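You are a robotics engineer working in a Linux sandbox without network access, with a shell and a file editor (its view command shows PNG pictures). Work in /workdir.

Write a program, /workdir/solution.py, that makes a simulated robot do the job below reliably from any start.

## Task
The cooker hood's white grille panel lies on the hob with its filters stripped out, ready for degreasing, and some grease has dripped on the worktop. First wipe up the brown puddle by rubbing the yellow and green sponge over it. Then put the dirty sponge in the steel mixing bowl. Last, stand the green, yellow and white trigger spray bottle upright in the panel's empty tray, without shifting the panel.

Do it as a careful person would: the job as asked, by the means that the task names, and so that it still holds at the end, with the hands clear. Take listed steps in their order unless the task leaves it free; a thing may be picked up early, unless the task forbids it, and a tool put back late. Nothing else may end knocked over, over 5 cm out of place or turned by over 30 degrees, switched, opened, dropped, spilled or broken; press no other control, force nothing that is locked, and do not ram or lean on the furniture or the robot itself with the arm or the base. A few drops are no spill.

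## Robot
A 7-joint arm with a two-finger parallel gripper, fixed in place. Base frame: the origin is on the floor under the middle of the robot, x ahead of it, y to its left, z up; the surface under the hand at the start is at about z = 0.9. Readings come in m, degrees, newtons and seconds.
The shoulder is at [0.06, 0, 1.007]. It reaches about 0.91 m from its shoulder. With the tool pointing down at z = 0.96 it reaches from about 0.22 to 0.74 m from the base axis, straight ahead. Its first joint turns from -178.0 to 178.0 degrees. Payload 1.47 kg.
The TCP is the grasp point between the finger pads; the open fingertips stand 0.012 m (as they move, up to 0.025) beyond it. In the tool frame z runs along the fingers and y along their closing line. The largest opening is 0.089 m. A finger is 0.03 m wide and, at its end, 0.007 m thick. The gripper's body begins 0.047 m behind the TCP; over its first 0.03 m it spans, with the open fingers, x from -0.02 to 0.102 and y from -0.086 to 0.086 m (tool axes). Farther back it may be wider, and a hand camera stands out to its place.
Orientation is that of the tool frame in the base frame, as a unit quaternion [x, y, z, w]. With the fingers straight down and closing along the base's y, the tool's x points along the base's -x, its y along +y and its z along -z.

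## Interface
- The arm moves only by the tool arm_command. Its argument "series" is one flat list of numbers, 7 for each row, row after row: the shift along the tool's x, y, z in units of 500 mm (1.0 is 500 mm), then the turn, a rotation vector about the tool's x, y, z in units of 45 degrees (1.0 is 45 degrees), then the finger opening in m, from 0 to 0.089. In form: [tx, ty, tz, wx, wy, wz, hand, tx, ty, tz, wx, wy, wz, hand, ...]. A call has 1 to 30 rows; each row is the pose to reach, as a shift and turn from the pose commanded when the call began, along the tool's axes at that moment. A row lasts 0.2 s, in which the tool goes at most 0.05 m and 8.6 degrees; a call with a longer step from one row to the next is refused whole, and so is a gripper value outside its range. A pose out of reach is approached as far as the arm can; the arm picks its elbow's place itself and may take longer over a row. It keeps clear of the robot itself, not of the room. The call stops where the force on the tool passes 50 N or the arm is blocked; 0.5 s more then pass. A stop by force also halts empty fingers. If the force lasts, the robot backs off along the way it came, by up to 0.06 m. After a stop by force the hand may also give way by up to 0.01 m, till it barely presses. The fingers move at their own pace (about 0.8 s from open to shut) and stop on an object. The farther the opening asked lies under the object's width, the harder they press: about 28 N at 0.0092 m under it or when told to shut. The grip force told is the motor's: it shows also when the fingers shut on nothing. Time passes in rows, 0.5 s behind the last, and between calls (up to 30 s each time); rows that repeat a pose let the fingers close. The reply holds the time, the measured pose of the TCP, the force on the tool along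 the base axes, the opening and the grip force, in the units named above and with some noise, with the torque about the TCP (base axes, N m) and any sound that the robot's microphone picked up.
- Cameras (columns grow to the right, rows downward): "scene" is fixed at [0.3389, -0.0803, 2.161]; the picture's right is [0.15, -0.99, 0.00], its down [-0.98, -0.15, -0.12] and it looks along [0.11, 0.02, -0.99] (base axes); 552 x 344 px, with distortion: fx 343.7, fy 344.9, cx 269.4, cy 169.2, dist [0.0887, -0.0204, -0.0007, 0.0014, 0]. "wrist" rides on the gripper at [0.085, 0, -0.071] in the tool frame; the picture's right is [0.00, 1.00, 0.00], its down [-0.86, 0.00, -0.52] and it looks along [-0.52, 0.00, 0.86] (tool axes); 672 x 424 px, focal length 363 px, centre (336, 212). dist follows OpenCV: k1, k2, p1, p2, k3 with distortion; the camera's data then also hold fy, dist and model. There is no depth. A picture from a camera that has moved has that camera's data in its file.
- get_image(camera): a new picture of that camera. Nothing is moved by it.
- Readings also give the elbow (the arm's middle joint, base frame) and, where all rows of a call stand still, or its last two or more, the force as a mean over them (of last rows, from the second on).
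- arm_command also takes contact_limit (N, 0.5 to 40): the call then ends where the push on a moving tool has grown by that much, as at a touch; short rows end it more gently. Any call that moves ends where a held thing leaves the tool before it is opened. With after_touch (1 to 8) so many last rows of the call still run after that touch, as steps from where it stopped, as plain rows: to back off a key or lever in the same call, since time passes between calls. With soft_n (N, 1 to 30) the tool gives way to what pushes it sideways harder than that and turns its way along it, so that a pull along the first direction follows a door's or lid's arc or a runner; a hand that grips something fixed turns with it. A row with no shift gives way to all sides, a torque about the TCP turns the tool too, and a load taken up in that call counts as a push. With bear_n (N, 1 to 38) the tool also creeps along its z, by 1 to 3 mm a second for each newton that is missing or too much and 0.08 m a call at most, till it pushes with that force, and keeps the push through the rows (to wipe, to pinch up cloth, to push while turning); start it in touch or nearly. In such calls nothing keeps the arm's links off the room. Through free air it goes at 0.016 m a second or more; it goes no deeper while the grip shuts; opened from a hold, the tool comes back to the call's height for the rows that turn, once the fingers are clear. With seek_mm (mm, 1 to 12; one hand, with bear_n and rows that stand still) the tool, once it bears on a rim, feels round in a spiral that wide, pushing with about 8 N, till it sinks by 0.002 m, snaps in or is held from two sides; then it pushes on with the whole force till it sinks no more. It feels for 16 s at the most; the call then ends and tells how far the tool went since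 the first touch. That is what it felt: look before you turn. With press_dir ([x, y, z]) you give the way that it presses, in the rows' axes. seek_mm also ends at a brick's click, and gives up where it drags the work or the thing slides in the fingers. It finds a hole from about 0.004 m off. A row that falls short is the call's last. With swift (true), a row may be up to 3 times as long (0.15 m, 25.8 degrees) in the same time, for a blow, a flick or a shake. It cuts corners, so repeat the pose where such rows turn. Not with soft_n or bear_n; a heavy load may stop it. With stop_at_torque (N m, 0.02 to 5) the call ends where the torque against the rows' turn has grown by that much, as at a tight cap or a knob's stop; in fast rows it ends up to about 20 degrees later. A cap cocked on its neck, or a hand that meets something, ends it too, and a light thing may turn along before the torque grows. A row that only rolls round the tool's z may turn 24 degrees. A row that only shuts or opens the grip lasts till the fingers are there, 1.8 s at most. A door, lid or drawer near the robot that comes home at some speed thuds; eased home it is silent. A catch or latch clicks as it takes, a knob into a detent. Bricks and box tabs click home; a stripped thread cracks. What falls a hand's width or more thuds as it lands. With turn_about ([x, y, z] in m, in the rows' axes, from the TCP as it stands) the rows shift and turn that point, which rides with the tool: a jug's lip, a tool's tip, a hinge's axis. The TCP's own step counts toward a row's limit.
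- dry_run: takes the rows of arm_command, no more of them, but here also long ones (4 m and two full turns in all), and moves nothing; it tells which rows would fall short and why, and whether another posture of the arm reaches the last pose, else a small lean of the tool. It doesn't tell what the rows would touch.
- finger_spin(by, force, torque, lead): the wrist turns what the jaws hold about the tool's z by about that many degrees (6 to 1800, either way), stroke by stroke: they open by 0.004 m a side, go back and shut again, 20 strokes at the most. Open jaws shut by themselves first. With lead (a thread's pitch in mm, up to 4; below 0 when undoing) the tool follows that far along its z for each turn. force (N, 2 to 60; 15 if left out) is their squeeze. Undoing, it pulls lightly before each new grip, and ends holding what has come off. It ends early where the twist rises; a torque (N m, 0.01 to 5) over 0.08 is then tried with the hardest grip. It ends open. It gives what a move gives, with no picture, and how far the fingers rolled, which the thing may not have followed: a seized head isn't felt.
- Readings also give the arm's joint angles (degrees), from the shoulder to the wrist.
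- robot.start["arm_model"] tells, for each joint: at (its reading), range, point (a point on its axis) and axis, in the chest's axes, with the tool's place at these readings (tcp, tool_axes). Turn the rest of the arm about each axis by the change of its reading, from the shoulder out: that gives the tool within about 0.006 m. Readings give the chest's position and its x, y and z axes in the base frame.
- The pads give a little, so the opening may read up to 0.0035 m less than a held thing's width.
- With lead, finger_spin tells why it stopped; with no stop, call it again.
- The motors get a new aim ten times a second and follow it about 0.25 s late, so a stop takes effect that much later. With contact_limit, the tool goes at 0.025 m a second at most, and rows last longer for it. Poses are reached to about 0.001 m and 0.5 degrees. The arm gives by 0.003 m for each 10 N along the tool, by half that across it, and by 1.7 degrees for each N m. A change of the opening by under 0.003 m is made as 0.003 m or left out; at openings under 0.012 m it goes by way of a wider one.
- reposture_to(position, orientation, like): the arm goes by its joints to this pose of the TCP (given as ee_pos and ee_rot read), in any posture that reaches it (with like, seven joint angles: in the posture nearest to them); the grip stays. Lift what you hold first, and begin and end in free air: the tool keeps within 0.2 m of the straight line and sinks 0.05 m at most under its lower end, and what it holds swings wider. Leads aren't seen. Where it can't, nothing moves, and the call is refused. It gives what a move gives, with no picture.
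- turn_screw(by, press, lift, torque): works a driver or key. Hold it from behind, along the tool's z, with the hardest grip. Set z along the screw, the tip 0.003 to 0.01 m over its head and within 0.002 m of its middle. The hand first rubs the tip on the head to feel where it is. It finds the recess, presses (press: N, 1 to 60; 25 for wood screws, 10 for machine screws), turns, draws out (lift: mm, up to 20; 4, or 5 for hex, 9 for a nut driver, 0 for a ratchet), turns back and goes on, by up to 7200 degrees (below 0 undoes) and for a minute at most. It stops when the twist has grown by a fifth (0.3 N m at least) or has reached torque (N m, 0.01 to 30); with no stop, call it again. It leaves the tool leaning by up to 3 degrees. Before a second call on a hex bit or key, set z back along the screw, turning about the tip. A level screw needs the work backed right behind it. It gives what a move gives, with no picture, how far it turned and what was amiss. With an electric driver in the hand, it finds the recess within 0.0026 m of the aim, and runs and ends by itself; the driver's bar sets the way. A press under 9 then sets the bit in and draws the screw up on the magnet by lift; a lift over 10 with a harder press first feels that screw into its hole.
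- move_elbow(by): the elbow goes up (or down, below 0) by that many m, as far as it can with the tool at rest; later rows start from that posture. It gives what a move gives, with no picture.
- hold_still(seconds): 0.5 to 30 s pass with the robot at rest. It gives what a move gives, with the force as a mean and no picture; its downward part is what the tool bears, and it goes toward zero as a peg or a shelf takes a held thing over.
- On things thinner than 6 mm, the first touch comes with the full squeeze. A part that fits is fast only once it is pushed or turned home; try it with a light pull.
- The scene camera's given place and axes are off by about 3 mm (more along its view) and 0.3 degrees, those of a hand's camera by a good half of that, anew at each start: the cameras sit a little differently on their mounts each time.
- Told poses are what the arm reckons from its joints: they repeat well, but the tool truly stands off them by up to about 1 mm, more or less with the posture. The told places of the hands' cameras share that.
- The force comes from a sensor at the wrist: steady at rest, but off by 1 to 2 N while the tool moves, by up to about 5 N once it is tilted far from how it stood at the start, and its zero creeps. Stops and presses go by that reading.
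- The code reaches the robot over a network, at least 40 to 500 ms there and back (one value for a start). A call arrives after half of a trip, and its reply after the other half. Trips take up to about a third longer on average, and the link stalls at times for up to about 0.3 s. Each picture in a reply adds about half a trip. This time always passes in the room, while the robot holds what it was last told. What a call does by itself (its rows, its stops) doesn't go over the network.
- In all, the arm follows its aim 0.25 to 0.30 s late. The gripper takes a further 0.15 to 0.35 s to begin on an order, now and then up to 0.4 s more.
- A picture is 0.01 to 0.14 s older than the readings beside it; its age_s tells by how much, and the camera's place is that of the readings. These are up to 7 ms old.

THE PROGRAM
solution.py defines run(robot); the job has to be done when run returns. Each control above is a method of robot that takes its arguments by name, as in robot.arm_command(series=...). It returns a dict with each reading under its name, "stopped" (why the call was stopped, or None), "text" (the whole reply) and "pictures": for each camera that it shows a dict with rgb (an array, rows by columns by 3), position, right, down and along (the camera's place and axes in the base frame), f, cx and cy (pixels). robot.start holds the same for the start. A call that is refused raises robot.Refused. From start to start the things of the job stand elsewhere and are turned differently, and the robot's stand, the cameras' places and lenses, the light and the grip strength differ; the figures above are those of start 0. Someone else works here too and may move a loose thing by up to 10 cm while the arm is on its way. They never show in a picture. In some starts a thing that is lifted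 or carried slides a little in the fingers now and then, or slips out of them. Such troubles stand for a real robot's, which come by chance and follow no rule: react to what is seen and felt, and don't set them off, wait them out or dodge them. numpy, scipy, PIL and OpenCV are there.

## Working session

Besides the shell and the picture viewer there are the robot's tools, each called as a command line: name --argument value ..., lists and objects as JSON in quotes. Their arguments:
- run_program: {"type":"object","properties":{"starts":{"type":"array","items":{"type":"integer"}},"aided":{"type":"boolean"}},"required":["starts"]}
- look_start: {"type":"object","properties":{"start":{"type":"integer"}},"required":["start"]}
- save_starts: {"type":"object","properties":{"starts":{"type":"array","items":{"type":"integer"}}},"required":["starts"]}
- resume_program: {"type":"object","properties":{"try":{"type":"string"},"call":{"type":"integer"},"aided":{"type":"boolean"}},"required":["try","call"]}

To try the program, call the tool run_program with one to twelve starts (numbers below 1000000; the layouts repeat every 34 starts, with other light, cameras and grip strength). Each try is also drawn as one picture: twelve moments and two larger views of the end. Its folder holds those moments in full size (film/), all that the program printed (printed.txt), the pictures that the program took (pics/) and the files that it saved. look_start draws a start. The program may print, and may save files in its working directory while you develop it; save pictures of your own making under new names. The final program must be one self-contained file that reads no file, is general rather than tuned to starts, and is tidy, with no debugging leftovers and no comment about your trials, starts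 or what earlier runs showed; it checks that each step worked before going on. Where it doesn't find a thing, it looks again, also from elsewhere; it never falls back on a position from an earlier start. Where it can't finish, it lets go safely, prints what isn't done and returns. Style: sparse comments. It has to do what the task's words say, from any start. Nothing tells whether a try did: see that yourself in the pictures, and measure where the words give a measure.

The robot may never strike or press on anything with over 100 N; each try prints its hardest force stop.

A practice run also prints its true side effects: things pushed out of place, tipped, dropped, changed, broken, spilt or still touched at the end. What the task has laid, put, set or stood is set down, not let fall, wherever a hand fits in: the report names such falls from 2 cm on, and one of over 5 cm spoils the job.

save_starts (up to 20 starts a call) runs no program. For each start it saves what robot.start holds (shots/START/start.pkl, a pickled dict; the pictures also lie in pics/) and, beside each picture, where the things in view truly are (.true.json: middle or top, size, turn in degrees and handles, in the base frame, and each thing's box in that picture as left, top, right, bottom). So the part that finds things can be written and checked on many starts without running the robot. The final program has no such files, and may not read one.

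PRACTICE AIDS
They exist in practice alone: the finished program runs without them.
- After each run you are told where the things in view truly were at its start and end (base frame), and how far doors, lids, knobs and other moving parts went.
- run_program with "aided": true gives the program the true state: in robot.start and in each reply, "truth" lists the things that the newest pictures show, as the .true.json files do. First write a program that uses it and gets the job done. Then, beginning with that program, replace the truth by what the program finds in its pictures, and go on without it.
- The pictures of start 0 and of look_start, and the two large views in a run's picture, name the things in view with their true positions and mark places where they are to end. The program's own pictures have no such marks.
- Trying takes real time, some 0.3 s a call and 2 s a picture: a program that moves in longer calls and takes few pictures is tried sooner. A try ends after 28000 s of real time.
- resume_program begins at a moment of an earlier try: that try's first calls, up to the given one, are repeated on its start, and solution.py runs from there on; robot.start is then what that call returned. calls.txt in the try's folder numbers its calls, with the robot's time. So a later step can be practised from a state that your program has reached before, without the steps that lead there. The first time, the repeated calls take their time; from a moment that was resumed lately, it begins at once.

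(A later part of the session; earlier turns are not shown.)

```bash
cd /workdir && cat src/b_see.py
```

```text
# ---------------------------------------------------------------- seeing

def blur(image, sigma):
    return cv2.GaussianBlur(np.asarray(image, np.float32), (0, 0), sigma)


def disc(radius):
    return cv2.getStructuringElement(cv2.MORPH_ELLIPSE, (2 * radius + 1, 2 * radius + 1))


def morph(mask, operation, radius):
    return cv2.morphologyEx(mask.astype(np.uint8), operation, disc(radius)) > 0


def blobs(mask, least):
    """The connected parts of a mask, largest first."""
    count, labels, stats, _ = cv2.connectedComponentsWithStats(mask.astype(np.uint8))
    order = sorted(range(1, count), key=lambda k: -stats[k, cv2.CC_STAT_AREA])
    return [labels == k for k in order if stats[k, cv2.CC_STAT_AREA] >= least]


def plane(centre, z, half, step):
    """A square grid of points on a level plane; rows run along x, columns along y."""
    ticks = np.arange(-half, half + step / 2, step)
    x, y = np.meshgrid(centre[0] + ticks, centre[1] + ticks, indexing="ij")
    return np.dstack([x, y, np.full_like(x, z)])


class View:
    """A picture with its camera and its colour classes."""

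    def __init__(self, picture, cast=(0, 0, 0)):
        self.eye = np.array(picture["position"], float)
        self.axes = np.array([picture[k] for k in ("right", "down", "along")], float)
        fy = picture.get("fy") or picture["f"]
        self.matrix = np.array([[picture["f"], 0, picture["cx"] - 0.5],
                                [0, fy, picture["cy"] - 0.5], [0, 0, 1]])
        dist = picture.get("dist")
        self.dist = np.zeros(5) if dist is None else np.array(dist, float)
        rgb = np.asarray(picture["rgb"], np.float32)[..., :3]
        self.light = np.log(rgb.mean(2) + 8)
        self.soft = soft = np.log(blur(rgb, 0.7) + 4) - np.asarray(cast, np.float32)
        red, blue = soft[..., 0] - soft[..., 1], soft[..., 2] - soft[..., 1]
        self.warm, self.lilac = red - blue, red + blue
        lit = soft[..., 1] > np.log(38)
        self.teal = lit & (red < -0.3) & (blue > 0.38 * red) & (blue < 0.12)
        self.scourer = (soft[..., 1] > np.log(19)) & (red < -0.22) & (blue <= 0.38 * red) & (blue > 1.5 * red)
        pale = np.interp(rgb[..., 1], (235, 253), (-0.2, -0.09))
        self.yellow = (soft[..., 1] > np.log(110)) & (red > -0.2) & (red < 0.1) & (blue < pale)
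        self.foam = lit & (red > -0.2) & (blue < -0.5) & (red < -0.36 * blue)

    def project(self, points):
        local = (np.asarray(points, float) - self.eye) @ self.axes.T
        depth = np.maximum(local[..., 2], 1e-3)
        x, y = local[..., 0] / depth, local[..., 1] / depth
        k1, k2, p1, p2, k3 = self.dist
        r = np.minimum(x * x + y * y, 2.5)
        gain = 1 + r * (k1 + r * (k2 + r * k3))
        u = x * gain + 2 * p1 * x * y + p2 * (r + 2 * x * x)
        v = y * gain + 2 * p2 * x * y + p1 * (r + 2 * y * y)
        pixels = np.stack([u, v], -1) * np.diag(self.matrix)[:2] + self.matrix[:2, 2]
        return np.where(local[..., 2:] > 1e-3, np.clip(pixels, -5e3, 5e3), -5e3)

    def on_plane(self, pixels, z):
        pixels = np.asarray(pixels, float).reshape(-1, 1, 2)
        flat = cv2.undistortPoints(pixels, self.matrix, self.dist)[:, 0]
        rays = np.column_stack([flat, np.ones(len(flat))]) @ self.axes
        return self.eye + rays * ((z - self.eye[2]) / np.minimum(rays[:, 2:], -1e-3))

    def sample(self, image, points):
        """The values of an image at a two-dimensional array of points in the room."""
        pixels = self.project(points).astype(np.float32)
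        return cv2.remap(np.asarray(image, np.float32), pixels, None, cv2.INTER_LINEAR)

    def shows(self, points):
        pixels = self.project(points)
        return ((pixels > 1) & (pixels < np.array(self.light.shape[::-1]) - 2)).all(-1)


def colour_cast(picture, panel=None):
    """The camera's tint, judged by the grey worktop in front of the hob."""
    view = View(picture)
    grid = plane(panel.world([-0.35, 0.1, 0]), TOP, 0.12, 0.003) if panel else plane((0.5, 0), TOP, 0.3, 0.004)
    colours = view.sample(view.soft, grid)[view.shows(grid)]
    if len(colours) < 1000:
        colours = view.soft.reshape(-1, 3)
    tints = (colours - colours[:, 1:2])[colours[:, 1] > np.log(90)]
    cast = np.zeros(3)
    for reach in (0.25, 0.12, 0.08):
        near = np.linalg.norm(tints - cast, axis=1) < reach
        if near.sum() > 100:
            cast = np.median(tints[near], 0)
    return cast - (0.01, 0, 0.01)


@dataclass
class Panel:
    centre: np.ndarray
    yaw: float              # of the direction from its front to its back

    @property
    def axes(self):
        return turn(UP, self.yaw)

    def local(self, points):
        return (np.asarray(points) - at_height(self.centre, 0)) @ self.axes

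    def world(self, points):
        return np.asarray(points) @ self.axes.T + at_height(self.centre, 0)


def match_grille(view, guess):
    """Slides the pattern of the front rows of slots over the picture."""
    step = 0.002
    along, across = np.meshgrid(np.arange(-0.178, 0.005, step), np.arange(-0.264, 0.265, step),
                                indexing="ij")
    slots = ((along > -GRILLE[0]) & ((along + GRILLE[0]) % ROW_PITCH < 0.8 * ROW_PITCH)
             & (np.abs(across) < GRILLE[1]))
    along, across = np.meshgrid(np.arange(-0.32, 0.12, step), np.arange(-0.4, 0.4, step), indexing="ij")
    grid = guess.world(np.dstack([along, across, np.full_like(along, TRAY)]))
    dark = view.sample(view.warm - view.light, grid)
    dark = cv2.GaussianBlur(dark, (0, 0), sigmaX=3, sigmaY=0.8)
    dark = np.clip(dark - blur(dark, 15), -0.25, 0.25) * view.shows(grid)
    pattern = blur(slots, 1)
    score = cv2.matchTemplate(dark.astype(np.float32), pattern - blur(pattern, 15), cv2.TM_CCOEFF_NORMED)
    peak = np.unravel_index(score.argmax(), score.shape)
    return score[peak], Panel(grid[peak] + guess.axes @ (0.178, 0.264, 0), guess.yaw)


def find_panel(view):
    """The grille is a warm-coloured area with rows of slots."""
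    step = 0.004
    grid = plane((0.7, 0), TRAY, 0.9, step)
    seen = morph(view.shows(grid), cv2.MORPH_ERODE, 2)
    light = view.sample(view.light, grid)
    warm = blur(view.sample(view.warm, grid), 2)
    stripes = blur(np.abs(light - blur(light, 2.5)), 2.5)
    for least in (0.24, 0.14, 0.34):
        mask = morph(seen & (warm > least) & (stripes > 0.04), cv2.MORPH_CLOSE, 2)
        for blob in blobs(morph(mask, cv2.MORPH_OPEN, 8), 0.025 / step ** 2)[:2]:
            inner = morph(blob, cv2.MORPH_ERODE, 4)
            points, values = grid[inner], (light - blur(light, 6))[inner]
            middle = points.mean(0)

            def row_contrast(yaw):
                bins = ((points - middle) @ heading(yaw) / step + 400).astype(int)
                return (np.bincount(bins, values) ** 2).sum()

            outward = np.arctan2(middle[1], middle[0])
            yaw = max(outward + np.radians(np.arange(-45, 45, 0.25)), key=row_contrast)
            score, panel = match_grille(view, Panel(middle, yaw))
            if score < 0.66:
                continue
            row = np.array([[(x, y, TRAY) for y in np.linspace(-0.24, 0.24, 97)]
                            for x in -GRILLE[0] - np.array([0.015, 0.02, 0.025, 0.03])])
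            while (blur(view.sample(view.warm, panel.world(row)), 2) > 0.22).mean() > 0.15:
                panel.centre = panel.centre - ROW_PITCH * heading(yaw)
            if view.shows(panel.world([(-0.1, -0.27, TRAY), (-0.1, 0.27, TRAY), (-0.2, 0, TRAY)])).all():
                return panel
    return None


def find_wall(view, panel):
    """How far to the panel's side the worktop ends at the greenish door."""
    side = np.arange(-0.4, -0.9, -0.002)
    along, across = np.meshgrid(np.arange(-0.4, 0.26, 0.004), side, indexing="ij")
    grid = panel.world(np.dstack([along, across, np.full_like(along, TOP)]))
    lilac, light = view.sample(view.lilac, grid), view.sample(view.light, grid)
    seen = view.shows(grid)
    best, wall = 0.06, None
    for k in range(20, len(side) - 20):
        rows = seen[:, k - 20] & seen[:, k + 19]
        if rows.sum() < 30:
            continue
        change = np.median(lilac[rows, k - 20:k].mean(1) - lilac[rows, k:k + 20].mean(1))
        if change > best:
            gap = np.median(light[rows, k - 8:k + 9], 0).argmin() + k - 8
            best, wall = change, side[gap]
    return wall


def find_bowl(view, panel):
    """The rim is a circle of known size round a dark inside."""
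    step = 0.004
    grid = plane((0.5, 0), BOWL_RIM - 0.002, 0.8, step)
    seen = morph(view.shows(grid), cv2.MORPH_ERODE, 2)
    light = blur(view.sample(view.light, grid), 0.7)
    slope = cv2.Sobel(light, -1, 0, 1) + 1j * cv2.Sobel(light, -1, 1, 0)
    edge = seen * slope ** 2 / (np.abs(slope) ** 2 + 0.3)
    ticks = np.arange(-36, 37) * step
    offset = ticks[:, None] + 1j * ticks[None, :] + 1e-9
    ring = np.exp(-0.5 * ((np.abs(offset) - BOWL_R + 0.006) / 0.004) ** 2)
    kernel = ring / ring.sum() * (offset / np.abs(offset)) ** 2
    score = sum(cv2.filter2D(part(edge), -1, part(kernel), borderType=cv2.BORDER_CONSTANT)
                for part in (np.real, np.imag))
    local = panel.local(grid)
    score[(local[..., 0] > -0.25) & (np.abs(local[..., 1]) < 0.3) | (local[..., 0] < -0.5)] = 0
    peak = np.unravel_index(score.argmax(), score.shape)
    if score[peak] < 0.3:
        return None
    near = np.linalg.norm(grid - grid[peak], axis=2) < 0.01
    centre = np.average(grid[near], 0, np.maximum(score[near] - 0.8 * score[peak], 0))
    return at_height(centre, TOP)


def find_puddle(view, panel, bowl, least=4e-4):
    """Points of the largest brown patch that lies on the bare worktop."""
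    step = 0.003
    grid = plane(panel.world([-0.3, 0, 0]), TOP, 0.6, step)
    warm = blur(view.sample(view.warm, grid), 1)
    brown = (warm > 0.3) & (view.sample(view.lilac, grid) > -0.3) & view.shows(grid)
    for blob in blobs(morph(brown, cv2.MORPH_OPEN, 1), least / step ** 2):
        points = grid[blob]
        middle = points.mean(0)
        x, y, _ = panel.local(middle)
        in_bowl = bowl is not None and flat_distance(
            view.on_plane(view.project(middle), BOWL_RIM)[0], bowl) < BOWL_R
        if blob.sum() * step ** 2 > 0.03 or in_bowl or (x > -0.21 and abs(y) < 0.32) or not -0.48 < x < 0.1:
            continue
        rim = morph(blob, cv2.MORPH_DILATE, 7) & ~morph(blob, cv2.MORPH_DILATE, 3)
        if np.median(warm[blob]) - np.median(warm[rim]) > 0.3 and np.median(warm[rim]) < 0.18:
            return points
    return None


def find_grease(view, puddle, room):
    """The brown points at and round the puddle's place, or None where too little of it shows."""
    step = 0.002
    grid = plane(puddle.mean(0), TOP, 0.12, step)
    place = np.zeros(grid.shape[:2], bool)
    place[tuple(np.clip(np.round((puddle - grid[0, 0])[:, :2] / step), 0, len(grid) - 1).astype(int).T)] = True
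    place = morph(place, cv2.MORPH_CLOSE, 3)
    sponge = morph(morph(view.scourer | view.foam, cv2.MORPH_OPEN, 3), cv2.MORPH_DILATE, 8)
    at_rim = view.on_plane(view.project(grid), BOWL_RIM).reshape(grid.shape)
    seen = (morph(view.shows(grid), cv2.MORPH_ERODE, 2) & (view.sample(sponge, grid) == 0)
            & (np.linalg.norm(at_rim[..., :2] - room.bowl[:2], axis=2) > BOWL_R + 0.005)
            & (room.panel.local(grid)[..., 0] < -0.22))
    if seen[place].mean() < 0.8:
        return None
    warm = blur(view.sample(view.warm, grid), 1)
    near = morph(place, cv2.MORPH_DILATE, 20) & seen
    brown = near & (warm > np.median(warm[near & ~place]) + 0.14)
    return grid[np.any(blobs(brown, 6) + [np.zeros_like(brown)], 0)]


class Silhouettes:
    """Compares the outlines of convex bodies with colour masks in a window of a view."""

    def __init__(self, view, masks, blob, margin):
        rows, cols = np.nonzero(blob)
        size = max(np.ptp(rows), np.ptp(cols)) + 1
        self.corner = np.maximum(np.array([cols.min(), rows.min()]) - int(margin * size), 0)
        window = np.s_[self.corner[1]:rows.max() + int(margin * size) + 1,
                       self.corner[0]:cols.max() + int(margin * size) + 1]
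        self.view, self.scale = view, float(np.clip(round(120 / size), 1, 4))
        self.masks = [cv2.resize(m[window].astype(np.float32), None, fx=self.scale, fy=self.scale)
                      for m in masks]

    def draw(self, *bodies):
        """Paints the bodies in their order, each with its number."""
        canvas = np.zeros(self.masks[0].shape, np.uint8)
        for number, points in bodies:
            pixels = (self.view.project(points) - self.corner + 0.5) * self.scale - 0.5
            hull = cv2.convexHull(np.round(pixels * 8).astype(np.int32))
            cv2.fillConvexPoly(canvas, hull, number, shift=3)
        return canvas

    def overlap(self, canvas, number):
        mask, drawn = self.masks[number - 1], canvas == number
        both = mask[drawn].sum()
        return both / (mask.sum() + drawn.sum() - both + 1e-6)


def best_fit(score, start, steps):
    start, steps = np.asarray(start, float), np.asarray(steps, float)
    simplex = np.vstack([np.zeros(len(start)), np.eye(len(start))])
    found = minimize(lambda x: -score(start + x * steps), simplex[0], method="Nelder-Mead",
                     options=dict(initial_simplex=simplex, xatol=0.03, fatol=1e-3, maxfev=150))
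    return start + found.x * steps, -found.fun


def pixel_of(blob):
    return np.mean(np.nonzero(blob), 1)[::-1]


@dataclass
class Sponge:
    centre: np.ndarray
    yaw: float              # of its longer level side
    size: np.ndarray        # length, width and height as it lies
    fit: float


CORNERS = np.array([[x, y, z] for x in (-0.5, 0.5) for y in (-0.5, 0.5) for z in (-0.5, 0.5)])


def find_sponge(view, floor_at):
    """Fits a box, on any of its faces, to the green and yellow patches."""
    best = None
    for blob in blobs(morph(view.scourer | view.foam, cv2.MORPH_CLOSE, 2), 40)[:8]:
        middle = view.on_plane(pixel_of(blob), TOP + 0.02)[0]
        floor = floor_at(middle)
        middle = view.on_plane(pixel_of(blob), floor + 0.02)[0]
        spread = view.on_plane(np.argwhere(blob)[:, ::-1], floor + 0.02)[:, :2]
        _, sides, angle = cv2.minAreaRect(spread.astype(np.float32))
        if np.linalg.norm(middle[:2]) > 1.0 or not 0.045 < max(sides) < 0.16:
            continue
        if (view.scourer & blob).sum() < 0.03 * blob.sum():
            continue
        shapes = Silhouettes(view, [blob], blob, 0.5)
        for order, handicap in (((0, 1, 2), 0), ((0, 2, 1), 0.06), ((1, 2, 0), 0.08)):
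            size = SPONGE[list(order)]

            def overlap(x):
                box = (CORNERS * size * 0.97) @ turn(UP, x[2]).T + [x[0], x[1], floor + size[2] / 2]
                return shapes.overlap(shapes.draw((1, box)), 1)

            starts = [(*middle[:2], np.radians(angle + k)) for k in range(0, 180, 30)]
            x, fit = best_fit(overlap, max(starts, key=overlap), (0.005, 0.005, 0.15))
            if fit - handicap > (best.fit if best else 0.6):
                best = Sponge(np.array([x[0], x[1], floor + size[2] / 2]), x[2], size, fit - handicap)
    return best


@dataclass
class Bottle:
    foot: np.ndarray
    axis: np.ndarray
    fit: float = 1.0

    @property
    def upright(self):
        return self.axis[2] > 0.95

    @property
    def middle(self):
        return self.foot + 0.1 * self.axis

    @property
    def axes(self):
        """Its z runs from foot to head; where it lies, its x points down."""
        if self.upright:
            return np.eye(3)
        across = unit(np.cross(UP, self.axis))
        return np.column_stack([np.cross(across, self.axis), across, self.axis])


RING = np.array([heading(a) for a in np.linspace(0, 2 * np.pi, 20, endpoint=False)])


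def band_overlap(shapes, foot, axis):
    """How well a bottle with this foot and axis explains the green and yellow masks."""
    across = unit(np.cross(axis, (1, 0, 0) if abs(axis[2]) > 0.9 else UP))
    ring = BOTTLE_R * RING[:, :2] @ [across, np.cross(axis, across)]
    bands = [(number, np.vstack([foot + ring + axis * h for h in heights]))
             for number, heights in ((1, GREEN_BAND), (2, YELLOW_BAND), (3, (YELLOW_BAND[1], 0.16)))]
    eye_height = (shapes.view.eye - foot) @ axis
    bands.sort(key=lambda band: -abs((band[1].mean(0) - foot) @ axis - eye_height))
    canvas = shapes.draw(*bands)
    return (shapes.overlap(canvas, 1) + shapes.overlap(canvas, 2)) / 2


def fit_lying_bottle(shapes, green, yellow, floor):
    """Fits a bottle that lies flat; from near by, also one that is propped up on something."""
    def bottle(x, y, yaw, lift=0.0, slope=0.0):
        axis = heading(yaw) * np.cos(slope) + UP * np.sin(slope)
        return Bottle(np.array([x, y, floor + BOTTLE_R + lift]) - 0.07 * axis, axis)

    def overlap(x):
        tried = bottle(*x)
        sunk = max(0, TOP + BOTTLE_R - min(tried.foot[2], tried.middle[2]))
        return band_overlap(shapes, tried.foot, tried.axis) - 10 * sunk

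    green, yellow = shapes.view.on_plane([green, yellow], floor + BOTTLE_R)
    way = yellow - green
    x, fit = best_fit(overlap, [*(green + 0.25 * way)[:2], np.arctan2(way[1], way[0])], (0.006, 0.006, 0.08))
    if np.linalg.norm(green - shapes.view.eye) < 0.6:
        free = [*x, 0, 0]
        for _ in range(3):
            free, better = best_fit(overlap, free, (0.006, 0.006, 0.05, 0.015, 0.15))
        if better > fit + 0.025:
            x, fit = free, better - 0.025
    return replace(bottle(*x), fit=fit - 0.05)


def find_bottle(view, floor_at):
    """Fits the label's green and yellow bands, standing and lying."""
    found = []
    for blob in blobs(morph(view.teal, cv2.MORPH_CLOSE, 2), 25)[:3]:
        reach = max(3, int(0.15 * np.sqrt(blob.sum())))
        blob = morph(blob | (view.teal & morph(blob, cv2.MORPH_DILATE, reach)), cv2.MORPH_CLOSE, reach)
        beside = morph(blob, cv2.MORPH_DILATE, reach)
        yellows = [y for y in blobs(morph(view.yellow, cv2.MORPH_OPEN, 1), 8) if (y & beside).any()]
        if not yellows:
            continue
        yellow = max(yellows, key=lambda y: (y & beside).sum())
        shapes = Silhouettes(view, [blob, yellow], blob | yellow, 0.4)
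        for z in (TOP, TRAY):
            start = view.on_plane(pixel_of(blob), z + 0.045)[0]
            x, fit = best_fit(lambda x: band_overlap(shapes, at_height(x, z), UP), start[:2], (0.01, 0.01))
            if abs(floor_at(at_height(x, z)) - z) < 0.02:
                found.append(Bottle(at_height(x, z), UP, fit))
        if not any(bottle.fit > 0.75 for bottle in found):
            floor = floor_at(view.on_plane(pixel_of(blob), TOP + 0.05)[0])
            lying = fit_lying_bottle(shapes, pixel_of(blob), pixel_of(yellow), floor)
            found += [lying] if abs(lying.axis[2]) < 0.7 else []
    return max((bottle for bottle in found if bottle.fit > 0.45), key=lambda bottle: bottle.fit, default=None)
```

```bash
cd /workdir && cat src/c_model.py src/z_debug.py build.sh lg.sh sh.sh ed.py
```

```text
# ---------------------------------------------------------------- models of the room and the arm

def box_distance(points, low, high):
    outside = np.maximum(np.asarray(low) - points, points - np.asarray(high))
    return np.linalg.norm(np.maximum(outside, 0), axis=-1) + np.minimum(outside.max(-1), 0)


def post_distance(points, centre, radius, low, high):
    radial = np.linalg.norm(points[..., :2] - centre[:2], axis=-1)
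    return box_distance(np.stack([radial, points[..., 2]], -1), (-1, low), (radius, high))


@dataclass
class Room:
    """What the arm has to keep clear of. The fittings are given in the panel's frame."""
    panel: Panel
    wall: float = None
    bowl: np.ndarray = None
    bottle: Bottle = None

    FITTINGS = (((-0.212, -0.317, 0), (0.3, 0.262, TOP + 0.011)),        # hob
                ((-0.175, -0.285, 0), (0.3, 0.25, TRAY - 0.005)),        # knobs and pan supports
                ((0.187, -0.28, 0), (0.4, 0.28, TOP + 0.16)),            # the panel's flap
                ((0.2, -2, 0), (2, 2, 3)),                               # back wall with its racks
                ((-0.15, -0.32, 1.58), (1, 0.32, 3)),                    # hood
                ((-0.05, -2, 1.42), (1, -0.3, 3)),                       # wall cupboards
                ((-0.05, 0.3, 1.42), (1, 2, 3)))

    def in_bowl(self, point):
        return self.bowl is not None and flat_distance(point, self.bowl) < BOWL_R - 0.04

    def floor_at(self, point):
        x, y, _ = self.panel.local(point)
        if abs(x) < 0.188 and abs(y) < 0.27:
            return TRAY
        return BOWL_FLOOR + 0.003 if self.in_bowl(point) else TOP

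    def distances(self, points):
        local = self.panel.local(points)
        inset = box_distance(local[..., :2], (-0.188, -0.27), (0.188, 0.27))
        section = np.stack([inset, local[..., 2]], -1)
        found = {"floor": np.minimum(box_distance(local, (-0.52, -2, 0), (2, 2, TOP)),
                                     box_distance(section, (-1, TRAY - 0.008), (0, TRAY))),
                 "rim": box_distance(section, (-0.004, TRAY - 0.008), (0.002, TRAY_RIM)),
                 "fittings": np.min([box_distance(local, *box) for box in self.FITTINGS], 0)}
        if self.wall is not None:
            door = box_distance(local, (-0.45, -2, 0), (2, self.wall, 3))
            handle = box_distance(local, (-0.43, -2, 1.05), (-0.29, self.wall + 0.052, 1.1))
            found["door"] = np.minimum(door, handle)
        if self.bowl is not None:
            offset = points - at_height(self.bowl, BOWL_RIM)
            radial = np.hypot(np.linalg.norm(offset[..., :2], axis=-1), np.minimum(offset[..., 2], 0))
            section = np.stack([radial, np.maximum(offset[..., 2], 0)], -1)
            found["bowl"] = box_distance(section, (BOWL_R - 0.006, -1), (BOWL_R + 0.003, 0))
            found["inside"] = box_distance(section, (-1, -1), (BOWL_R, 0))
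        if self.bottle is not None:
            offset = points - self.bottle.foot
            along = offset @ self.bottle.axis
            radial = np.linalg.norm(offset - along[..., None] * self.bottle.axis, axis=-1)
            flat = np.stack([radial, along], -1)
            found["bottle"] = box_distance(flat, (-1, 0), (BOTTLE_R, 0.168))
            found["head"] = np.minimum(box_distance(flat, (-1, 0.188), (0.036, 0.239)),
                                       box_distance(flat, (-1, 0.22), (0.047, 0.239)))
        return found

    def gap(self, balls, ignore=()):
        """The least distance of each set of balls (x, y, z, radius) from the things in the room."""
        found = self.distances(balls[..., :3])
        return np.min([d - balls[..., 3] for name, d in found.items() if name not in ignore], (0, -1))


def finger_tip(opening):
    """How far the fingertips stand beyond the TCP."""
    return np.sqrt(0.055 ** 2 - (opening / 2 - 0.009) ** 2) - 0.03


def hand_balls(opening):
    """Fingers, linkage, body and camera as balls in the tool frame."""
    tip = finger_tip(opening)
    finger = [(0.011, 0.004, 0.004, 0.004), (0.011, 0.004, 0.018, 0.004), (0.009, 0.006, 0.034, 0.006),
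              (0.007, 0.011, 0.046, 0.008), (0.005, 0.026, 0.061, 0.009), (0.004, 0.029, 0.078, 0.011)]
    balls = [(a * x, b * (opening / 2 + y), tip - back, r)
             for x, y, back, r in finger for a in (-1, 1) for b in (-1, 1)]
    balls += [(x, y, -0.054, 0.007) for x in (-0.013, 0.013) for y in (-0.04, -0.02, 0, 0.02, 0.04)]
    balls += [(0, y, -0.075, 0.027) for y in (-0.024, 0, 0.024)]
    balls += [(0, y, -0.1, 0.033) for y in (-0.018, 0, 0.018)]
    balls += [(0, -0.012, -0.13, 0.037), (0, 0.012, -0.13, 0.037), (0, 0, -0.165, 0.04), (0, 0, -0.2, 0.043)]
    balls += [(0.091, y, -0.081, 0.014) for y in (-0.004, 0.004)]
    balls += [(0.07, 0, -0.097, 0.009), (0.05, 0, -0.11, 0.009)]
    return np.array(balls)


def box_balls(size, radius=0.008):
    ticks = [np.linspace(radius - s / 2, s / 2 - radius, n) for s, n in zip(size, (4, 3, 2))]
    return np.array([(*point, radius) for point in product(*ticks)])


def placed(balls, poses):
    """Balls of the tool frame in the base frame, one set for each pose."""
    return np.array([np.column_stack([balls[:, :3] @ rotation.T + position, balls[:, 3]])
                     for position, rotation in poses])


def between(start, end, step=0.03, angle=0.2):
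    """Poses along a straight move, without its start."""
    spin = Rotation.from_matrix(end[1] @ start[1].T).as_rotvec()
    count = int(np.ceil(max(np.linalg.norm(end[0] - start[0]) / step, np.linalg.norm(spin) / angle) - 1e-6))
    return [(start[0] + (end[0] - start[0]) * k, turn(spin, k) @ start[1])
            for k in np.linspace(0, 1, count + 1)[1:]]


def along(route, step=0.03, angle=0.2):
    return [route[0]] + [pose for a, b in zip(route, route[1:]) for pose in between(a, b, step, angle)]


def tool_axes(azimuth, dip):
    """The fingers point along the azimuth and dip below level, with the camera on top."""
    return turn(UP, azimuth) @ turn((0, 1, 0), dip) @ [[0.0, 0, 1], [0, -1, 0], [1, 0, 0]]


def pointing_down(azimuth):
    """The fingers point down and the camera stands out toward the azimuth."""
    return tool_axes(azimuth, np.pi / 2)


class Kinematics:
    """The arm's geometry, worked for many postures at once. Angles are in radians."""

    def __init__(self, start):
        model = start["arm_model"]
        chest, origin = np.array(start["chest axes"]), np.array(start["chest position"])
        self.at, self.limits = np.radians(model["at"]), np.radians(model["range"]).T
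        self.points = np.array(model["point"]) @ chest + origin
        self.axes = np.array([unit(a) for a in model["axis"]]) @ chest
        self.tcp = np.array(start["ee_pos"])
        self.tool = Rotation.from_quat(start["ee_rot"]).as_matrix()
        self.cross = np.cross(np.eye(3), self.axes[:, None])
        self.shoulder = self.points[1]

    def forward(self, q):
        """Points and axes of the joints, and position and rotation of the tool."""
        rotation, shift = np.tile(np.eye(3), (len(q), 1, 1)), np.zeros((len(q), 3))
        points, axes = [], []
        for k, angle in enumerate((q - self.at).T[:, :, None, None]):
            points.append(rotation @ self.points[k] + shift)
            axes.append(rotation @ self.axes[k])
            cross = self.cross[k]
            rotation = rotation @ (np.eye(3) + np.sin(angle) * cross + (1 - np.cos(angle)) * (cross @ cross))
            shift = points[k] - rotation @ self.points[k]
        return np.stack(points, 1), np.stack(axes, 1), rotation @ self.tcp + shift, rotation @ self.tool

    def solve(self, pose, q, rounds):
        """Moves each posture as little as it can to the pose; also tells which ones get there."""
        for _ in range(rounds + 1):
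            points, axes, position, rotation = self.forward(q)
            spin = Rotation.from_matrix(pose[1] @ rotation.transpose(0, 2, 1)).as_rotvec()
            error = np.hstack([pose[0] - position, 0.3 * spin])
            reached = np.linalg.norm(error, axis=1) < 5e-4
            if reached.all():
                break
            slopes = np.concatenate([np.cross(axes, position[:, None] - points), 0.3 * axes], 2)
            normal = slopes.transpose(0, 2, 1) @ slopes + 1e-4 * np.eye(6)
            change = (slopes @ np.linalg.solve(normal, error[..., None]))[..., 0]
            change /= np.maximum(1, np.abs(change).max(1, keepdims=True) / 0.4)
            q = np.clip(q + change, *self.limits)
        return q, reached

    def postures(self, pose, current):
        """A spread of postures that reach the pose."""
        bearing = np.arctan2(pose[0][1], pose[0][0] - self.shoulder[0])
        seeds = [current] + [(bearing - swing, 0.0, swing, 1.8, twist, bend, roll)
                             for swing in (-0.6, 0.6) for twist in (-2.2, -1.1, 0, 1.1, 2.2)
                             for bend in (0.3, 1.2) for roll in (-2, 0, 2)]
        q, reached = self.solve(pose, np.array(seeds), 25)
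        return q[reached]

    def link_balls(self, q):
        points, axes, position, rotation = self.forward(q)
        elbow, wrist, back = points[:, 3], points[:, 5], -rotation[:, :, 2]
        balls = [(position + 0.24 * back, 0.047), (position + 0.285 * back, 0.047), (wrist, 0.052),
                 (wrist + 0.05 * axes[:, 5], 0.05), (wrist - 0.055 * axes[:, 5], 0.05), (elbow, 0.09)]
        balls += [(wrist - back * axes[:, 4] - aside * axes[:, 5], r) for back, aside, r in
                  ((0.06, 0.07, 0.042), (0.12, 0.05, 0.042), (0.17, 0.01, 0.055), (0.23, 0, 0.058), (0.29, 0, 0.06))]
        return np.stack([np.column_stack([centre, np.full(len(q), r)]) for centre, r in balls], 1)

    def ease(self, q):
        """From 0 to 1: how far a posture is from joint limits, an awkward elbow or a flipped wrist."""
        margin = np.minimum(q - self.limits[0], self.limits[1] - q).min(1)
        rise = self.forward(q)[0][:, 3, 2] - self.shoulder[2]
        return np.clip(np.min([margin / 0.45, (q[:, 3] - 0.35) / 0.5, (2.85 - q[:, 3]) / 0.3, (q[:, 5] + 0.9) / 0.35,
                               (rise - 0.03) / 0.15, (2.2 - np.abs(q[:, 0])) / 0.6], 0), 0, 1)




import time as _time, traceback as _tb
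_run = run
class _Spy:
    def __init__(s, r):
        s.r = r; s.start = r.start; s.Refused = r.Refused; s.t = _time.process_time(); s.n = 0
    def __getattr__(s, name):
        f = getattr(s.r, name)
        def g(**kw):
            dt = _time.process_time() - s.t; s.n += 1
            who = '>'.join(x.name for x in _tb.extract_stack()[:-1] if x.name not in ('run', '_run', '<module>', 'follow', 'look'))[-70:]
            try: l = f(**kw)
            except s.Refused as e:
                s.log.append(f'{s.n} REFUSED {name} {e} ' + str({k: np.round(v, 3).tolist() for k, v in kw.items() if k != 'series'})); raise
            o = {k: v for k, v in kw.items() if k not in ('series', 'position', 'orientation', 'like', 'press_dir')}
            if 'like' in kw and np.abs(np.array(kw['like']) - l['joint angles']).max() > 15: o['OTHER POSTURE'] = np.round(kw['like']).tolist()
            if 'ee_pos' in l:
                x = {k: v for k, v in l.items() if k not in s.start and k not in ('truth', 'pictures', 'mean force') and 'allow' not in k and 'stopped' not in k}
                s.log.append(f"{s.n} t{l['time_s']} c{dt:.1f} {name[:5]} {who.split('>')[-1]} n{len(kw.get('series', [])) // 7} {o or ''} p{np.round(l['ee_pos'], 3).tolist()} F{l['contact_force']} M{l['moment']} w{l['gripper_width']} g{l['gripper_force']} q{np.round(l['joint angles']).astype(int).tolist()} {(l['stopped'] or '')[:110]} {x or ''}".replace(', ', ','))
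            else: s.log.append(f"{s.n} c{dt:.1f} img {kw.get('camera')} {who.split('>')[-1]}")
            s.t = _time.process_time()
            return l
        return g
def _wrap(name):
    f = globals()[name]
    def g(*a, **k):
        r = f(*a, **k)
        with np.printoptions(precision=3, suppress=True):
            _Spy.log.append(f'      {name} -> ' + (f'{len(r)} pts' if isinstance(r, np.ndarray) and r.ndim == 2 else str(r).replace('array', '').replace('np.float64', '').replace('np.float32', '')))
        return r
    globals()[name] = g
for _n in [k for k in list(globals()) if k.startswith('find_')]: _wrap(_n)
def _ti(s, m):
    Exception.__init__(s, m); _Spy.log.append('TROUBLE ' + m + ' ' + '>'.join(x.name for x in _tb.extract_stack()[-5:-1]))
Trouble.__init__ = _ti
def run(robot):
    _Spy.log = []
    try: _run(_Spy(robot))
    except Exception:
        _Spy.log.append(_tb.format_exc()); print('EXC', _tb.format_exc()[-200:])
    open('log.txt', 'w').write('\n'.join(_Spy.log) + '\n')
#!/bin/bash
cd /workdir; cat src/a_head.py src/b_see.py src/c_model.py src/d_move.py src/e_job.py > core.py
cp core.py solution.py; if [ "$1" != final ]; then cat src/z_debug.py >> solution.py; fi
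if [ -n "$2" ]; then cat $2 >> solution.py; fi
python3 -c "import solution"
#!/bin/bash
# events in logs of a run
for d in runs/$1_*; do echo "== $d $(grep -c . $d/log.txt) lines"; grep -n 'left the tool\|REFUSED\|TROUBLE\|OTHER\|Error\|out of reach\|blocked\|passed' $d/log.txt | cut -c1-${2:-230}; done
#!/bin/bash
# short log from the first line matching $2
awk "/$2/{f=1} f" runs/$1/log.txt | grep -v 'find_bowl\| img \|find_wall' | sed 's/arm_c //; s/ M\[[^]]*\]//; s/; the commanded.*//; s/the force on the tool changed by as much as was asked/touch/; s/{.contact_limit.: [0-9.]*}/CL/; s/(\[/[/g; s/\])/]/g; s/  */ /g' | cut -c1-${3:-170}
def sub(path, old, new):
    s=open(path).read(); assert s.count(old)==1,(path,old,s.count(old)); open(path,'w').write(s.replace(old,new))
def cut(path, a, b, new):
    s=open(path).read(); i=s.index(a); j=s.index(b,i) if b else len(s); open(path,'w').write(s[:i]+new+s[j:])
J='src/e_job.py';M='src/d_move.py';C='src/c_model.py';S='src/b_see.py';H='src/a_head.py'
```

```bash
cd /workdir && ./lg.sh 014; ls runs/014_start10 runs/014_start30; ./sh.sh 014_start10 bottle_plan 220 | head -80
```

```text
== runs/014_start1 74 lines
== runs/014_start10 112 lines
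65:41 t92.5 c0.0 arm_c carry_bottle n29  p[0.7,-0.434,1.13] F[-0.6,0.0,-4.4] M[0.1,-0.1,0.03] w0.0506 g26.0 q[-66,33,38,80,-120,10,102] stopped in row 13: the held thing left the tool; the commanded pose is now the measured one 
== runs/014_start3 88 lines
19:9 t17.8 c0.0 arm_c drag_sponge n3  p[0.644,0.139,1.007] F[0.4,-0.1,-0.5] M[0.01,0.07,-0.02] w0.004 g0.0 q[-15,9,29,110,-3,39,-4] stopped in row 3: the held thing left the tool; the commanded pose is now the measured one 
65:43 t84.9 c2.0 repos reposture n0 {'OTHER POSTURE': [-91.0,0.0,36.0,108.0,-114.0,10.0,116.0]} p[0.447,-0.512,1.173] F[-0.1,0.1,-0.2] M[-0.06,0.15,-0.05] w0.0748 g0.1 q[-76,0,20,108,-113,10,116]  
== runs/014_start30 116 lines
64:40 t75.4 c0.0 arm_c carry_bottle n28  p[0.746,-0.382,1.116] F[-0.2,-0.4,0.4] M[0.04,0.03,0.07] w0.0395 g0.2 q[-22,32,-14,75,-110,3,118] stopped in row 5: the held thing left the tool; the commanded pose is now the measured one 
86:53 t93.6 c0.0 arm_c carry_bottle n28  p[0.752,-0.304,1.131] F[0.3,-1.0,-0.4] M[-0.03,-0.05,0.03] w0.0399 g0.3 q[-14,26,-17,80,-122,0,130] stopped in row 11: the held thing left the tool; the commanded pose is now the measured o
== runs/014_start5 86 lines
runs/014_start10:
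calls.txt
film
film.png
log.txt
pics
printed.txt
solution.py

runs/014_start30:
calls.txt
film
film.png
log.txt
pics
printed.txt
solution.py
```

```bash
cd /workdir && ./sh.sh 014_start10 'stand_bottle|search' 200 | tail -60
```

```text
(no output)
```

View /workdir/runs/014_start10/film.png

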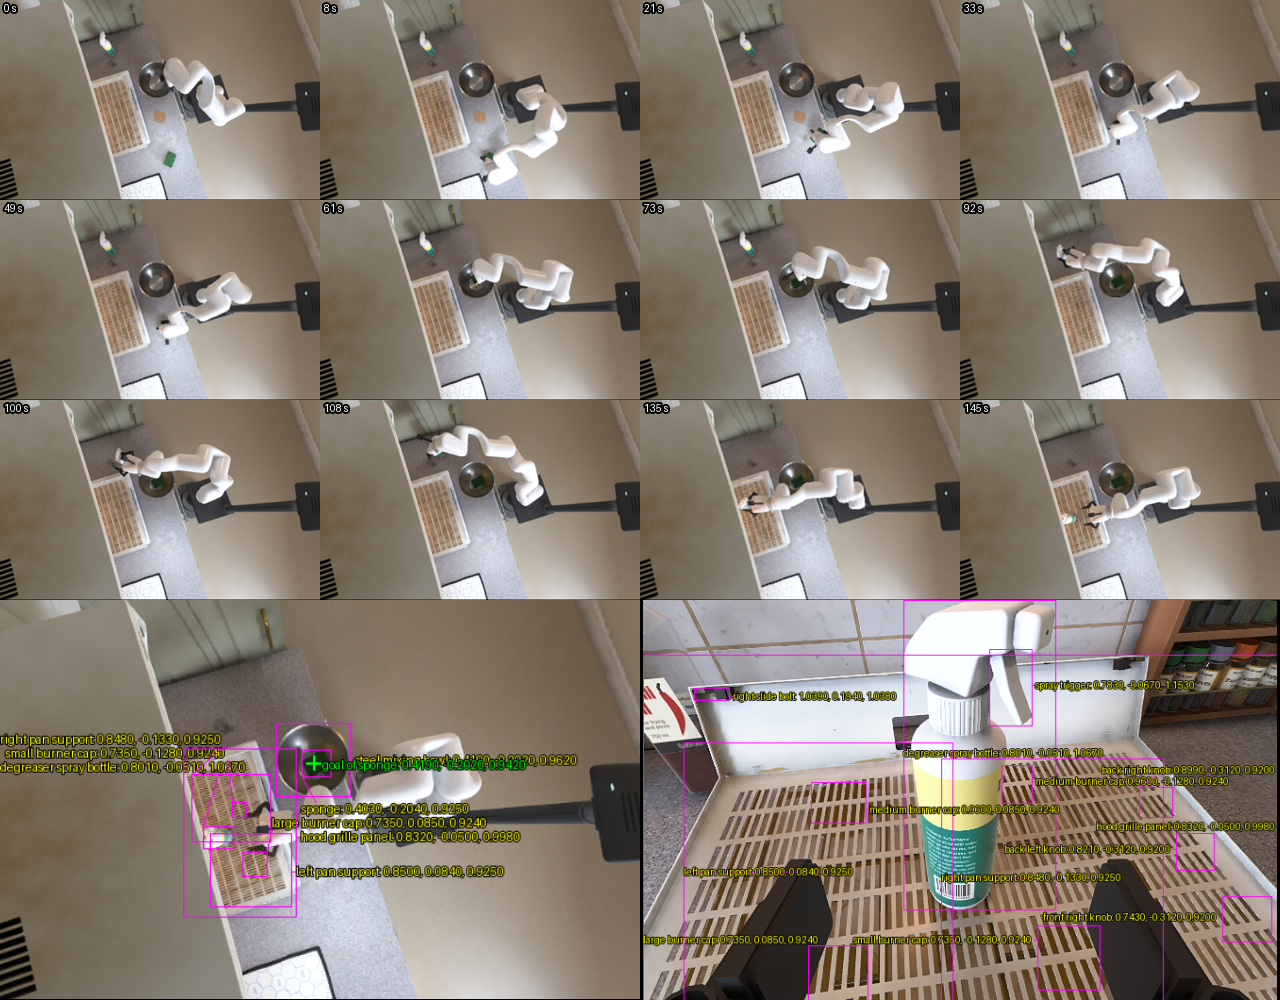

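```bash
cd /workdir && tail -n +48 runs/014_start10/log.txt | grep -v 'find_bowl\|find_wall' | cut -c1-215; cat runs/014_start10/printed.txt | tail -20
```

```text
32 c0.0 img scene picture
      find_bottle -> Bottle(foot=([ 0.681, -0.539,  0.9  ]), axis=([0., 0., 1.]), fit=(0.6746007397260045))
33 t78.7 c1.0 repos reposture n0  p[0.58,-0.452,1.174] F[-0.2,0.0,0.3] M[0.06,0.02,0.0] w0.0752 g0.1 q[-87,16,45,93,-129,1,117]  
34 c0.0 img wrist picture
      find_bottle -> Bottle(foot=([ 0.68, -0.54,  0.9 ]), axis=([0., 0., 1.]), fit=(0.8564787419911604))
35 t81.0 c0.1 arm_c close_in n5  p[0.579,-0.452,1.074] F[-0.3,0.0,0.3] M[0.04,0.01,0.01] w0.089 g0.1 q[-96,25,60,103,-154,16,135]  
36 c0.0 img wrist picture
      find_bottle -> Bottle(foot=([ 0.683, -0.541,  0.9  ]), axis=([0., 0., 1.]), fit=(0.8669979290264987))
37 t83.1 c0.1 arm_c close_in n4  p[0.633,-0.498,1.055] F[-0.2,-0.2,0.4] M[0.07,0.03,0.02] w0.089 g0.0 q[-80,38,48,86,-146,14,121]  
38 c0.0 img wrist picture
      find_bottle -> Bottle(foot=([ 0.679, -0.539,  0.9  ]), axis=([0., 0., 1.]), fit=(0.7813230805162439))
39 t87.0 c0.1 arm_c close_in n3 {'contact_limit': 3} p[0.673,-0.534,1.043] F[-0.2,-0.2,0.3] M[0.06,0.03,0.01] w0.089 g0.1 q[-71,49,42,69,-140,11,111]  
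40 t89.1 c0.0 arm_c grip n1  p[0.673,-0.534,1.044] F[-1.0,-0.3,1.0] M[0.03,0.01,-0.02] w0.0576 g27.8 q[-71,49,42,69,-141,11,111]  
41 t92.5 c0.0 arm_c carry_bottle n29  p[0.7,-0.434,1.13] F[-0.6,0.0,-4.4] M[0.1,-0.1,0.03] w0.0506 g26.0 q[-66,33,38,80,-120,10,102] stopped in row 13: the held thing left the tool; the commanded pose is now the mea
42 t95.0 c0.0 arm_c release n6 {'contact_limit': 3} p[0.7,-0.434,1.097] F[-0.6,0.1,-3.0] M[0.11,-0.02,0.01] w0.0506 g26.6 q[-68,36,41,81,-130,13,111] stopped in row 2: the force on the tool changed by as much as was
43 t96.6 c0.0 arm_c grip n1  p[0.7,-0.434,1.096] F[-0.5,0.0,-4.1] M[0.16,-0.12,0.03] w0.0883 g0.1 q[-68,36,41,81,-130,13,111]  
44 t98.8 c0.0 arm_c release n7  p[0.616,-0.369,1.133] F[0.1,0.1,-3.6] M[0.21,-0.06,-0.03] w0.0883 g0.1 q[-84,11,50,103,-141,8,134]  
45 c0.0 img scene picture
46 c0.0 img wrist picture
      find_bottle -> None
47 c0.0 img scene picture
      find_bottle -> None
48 t103.2 c0.1 arm_c go_to n6  p[0.555,-0.335,1.282] F[-0.1,0.3,-4.3] M[0.19,-0.07,-0.01] w0.088 g0.2 q[-122,32,114,93,-51,55,29]  
49 c0.0 img wrist picture
      find_bottle -> None
50 c0.2 img scene picture
      find_bottle -> None
51 t107.1 c0.1 arm_c go_to n6  p[0.63,-0.445,1.17] F[-0.2,0.1,0.3] M[0.0,-0.01,0.01] w0.089 g0.0 q[-71,44,70,55,-53,71,19]  
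52 c0.0 img wrist picture
      find_bottle -> None
53 c0.0 img scene picture
      find_bottle -> None
54 t111.1 c0.1 repos reposture n0  p[0.412,-0.391,1.168] F[-0.1,0.1,0.5] M[0.04,0.03,0.0] w0.089 g0.0 q[-62,-14,12,112,5,50,-4]  
55 c0.0 img wrist picture
      find_bottle -> Bottle(foot=([ 0.619, -0.501,  0.9  ]), axis=([0., 0., 1.]), fit=(0.8229139552271529))
56 t117.6 c1.9 repos reposture n0  p[0.536,-0.396,1.174] F[-0.3,-0.1,0.6] M[0.1,0.02,0.02] w0.089 g0.0 q[-33,-5,-9,113,-115,11,117]  
57 c0.0 img wrist picture
      find_bottle -> Bottle(foot=([ 0.616, -0.503,  0.9  ]), axis=([0., 0., 1.]), fit=(0.769355589144878))
58 t119.9 c0.1 arm_c close_in n5  p[0.533,-0.396,1.072] F[-0.4,0.0,0.7] M[0.1,0.05,0.03] w0.089 g0.1 q[-30,0,-10,120,-142,20,147]  
59 c0.0 img wrist picture
      find_bottle -> Bottle(foot=([ 0.619, -0.505,  0.9  ]), axis=([0., 0., 1.]), fit=(0.8200018127149489))
60 t122.0 c0.1 arm_c close_in n4  p[0.578,-0.454,1.056] F[-0.7,-0.1,0.4] M[0.07,0.01,0.06] w0.089 g0.0 q[-32,15,-10,104,-146,17,152]  
61 c0.0 img wrist picture
      find_bottle -> Bottle(foot=([ 0.616, -0.501,  0.9  ]), axis=([0., 0., 1.]), fit=(0.6718466826686156))
62 t125.9 c0.2 arm_c close_in n3 {'contact_limit': 3} p[0.612,-0.495,1.043] F[-0.2,0.0,0.6] M[0.09,0.05,0.0] w0.089 g0.1 q[-33,26,-11,91,-145,14,153]  
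63 t128.1 c0.0 arm_c grip n1  p[0.611,-0.495,1.043] F[-1.4,-0.9,2.1] M[-0.05,0.05,-0.03] w0.0576 g27.6 q[-33,26,-11,91,-146,14,153]  
64 t134.8 c0.0 arm_c carry_bottle n29  p[0.767,-0.129,1.134] F[-0.2,0.2,-4.2] M[0.02,-0.02,-0.06] w0.0573 g28.0 q[-12,18,-2,89,-136,3,138]  
65 t136.9 c0.0 arm_c carry_bottle n6  p[0.802,-0.045,1.131] F[-0.2,-0.2,-4.3] M[0.02,-0.02,-0.03] w0.0573 g28.0 q[-6,23,-2,82,-135,1,136]  
66 t139.7 c0.0 arm_c carry_bottle n6 {'contact_limit': 3} p[0.802,-0.045,1.095] F[-0.4,0.1,-2.3] M[0.0,0.01,-0.02] w0.0573 g28.0 q[-12,24,7,85,-145,6,143] stopped in row 5: the force on the tool changed by as much a
67 t141.3 c0.0 arm_c grip n1  p[0.802,-0.045,1.095] F[-0.3,0.3,0.3] M[0.02,-0.01,-0.06] w0.0883 g0.1 q[-12,24,7,85,-145,6,143]  
68 t143.7 c0.0 arm_c release n8  p[0.683,-0.027,1.128] F[0.0,-0.1,0.0] M[0.01,-0.05,-0.02] w0.0883 g0.1 q[-14,-1,10,112,-148,8,150]  
69 c0.0 img scene picture
70 c0.0 img wrist picture
      find_bottle -> Bottle(foot=([ 0.814, -0.044,  0.947]), axis=([0., 0., 1.]), fit=(0.7655082385692447))
```

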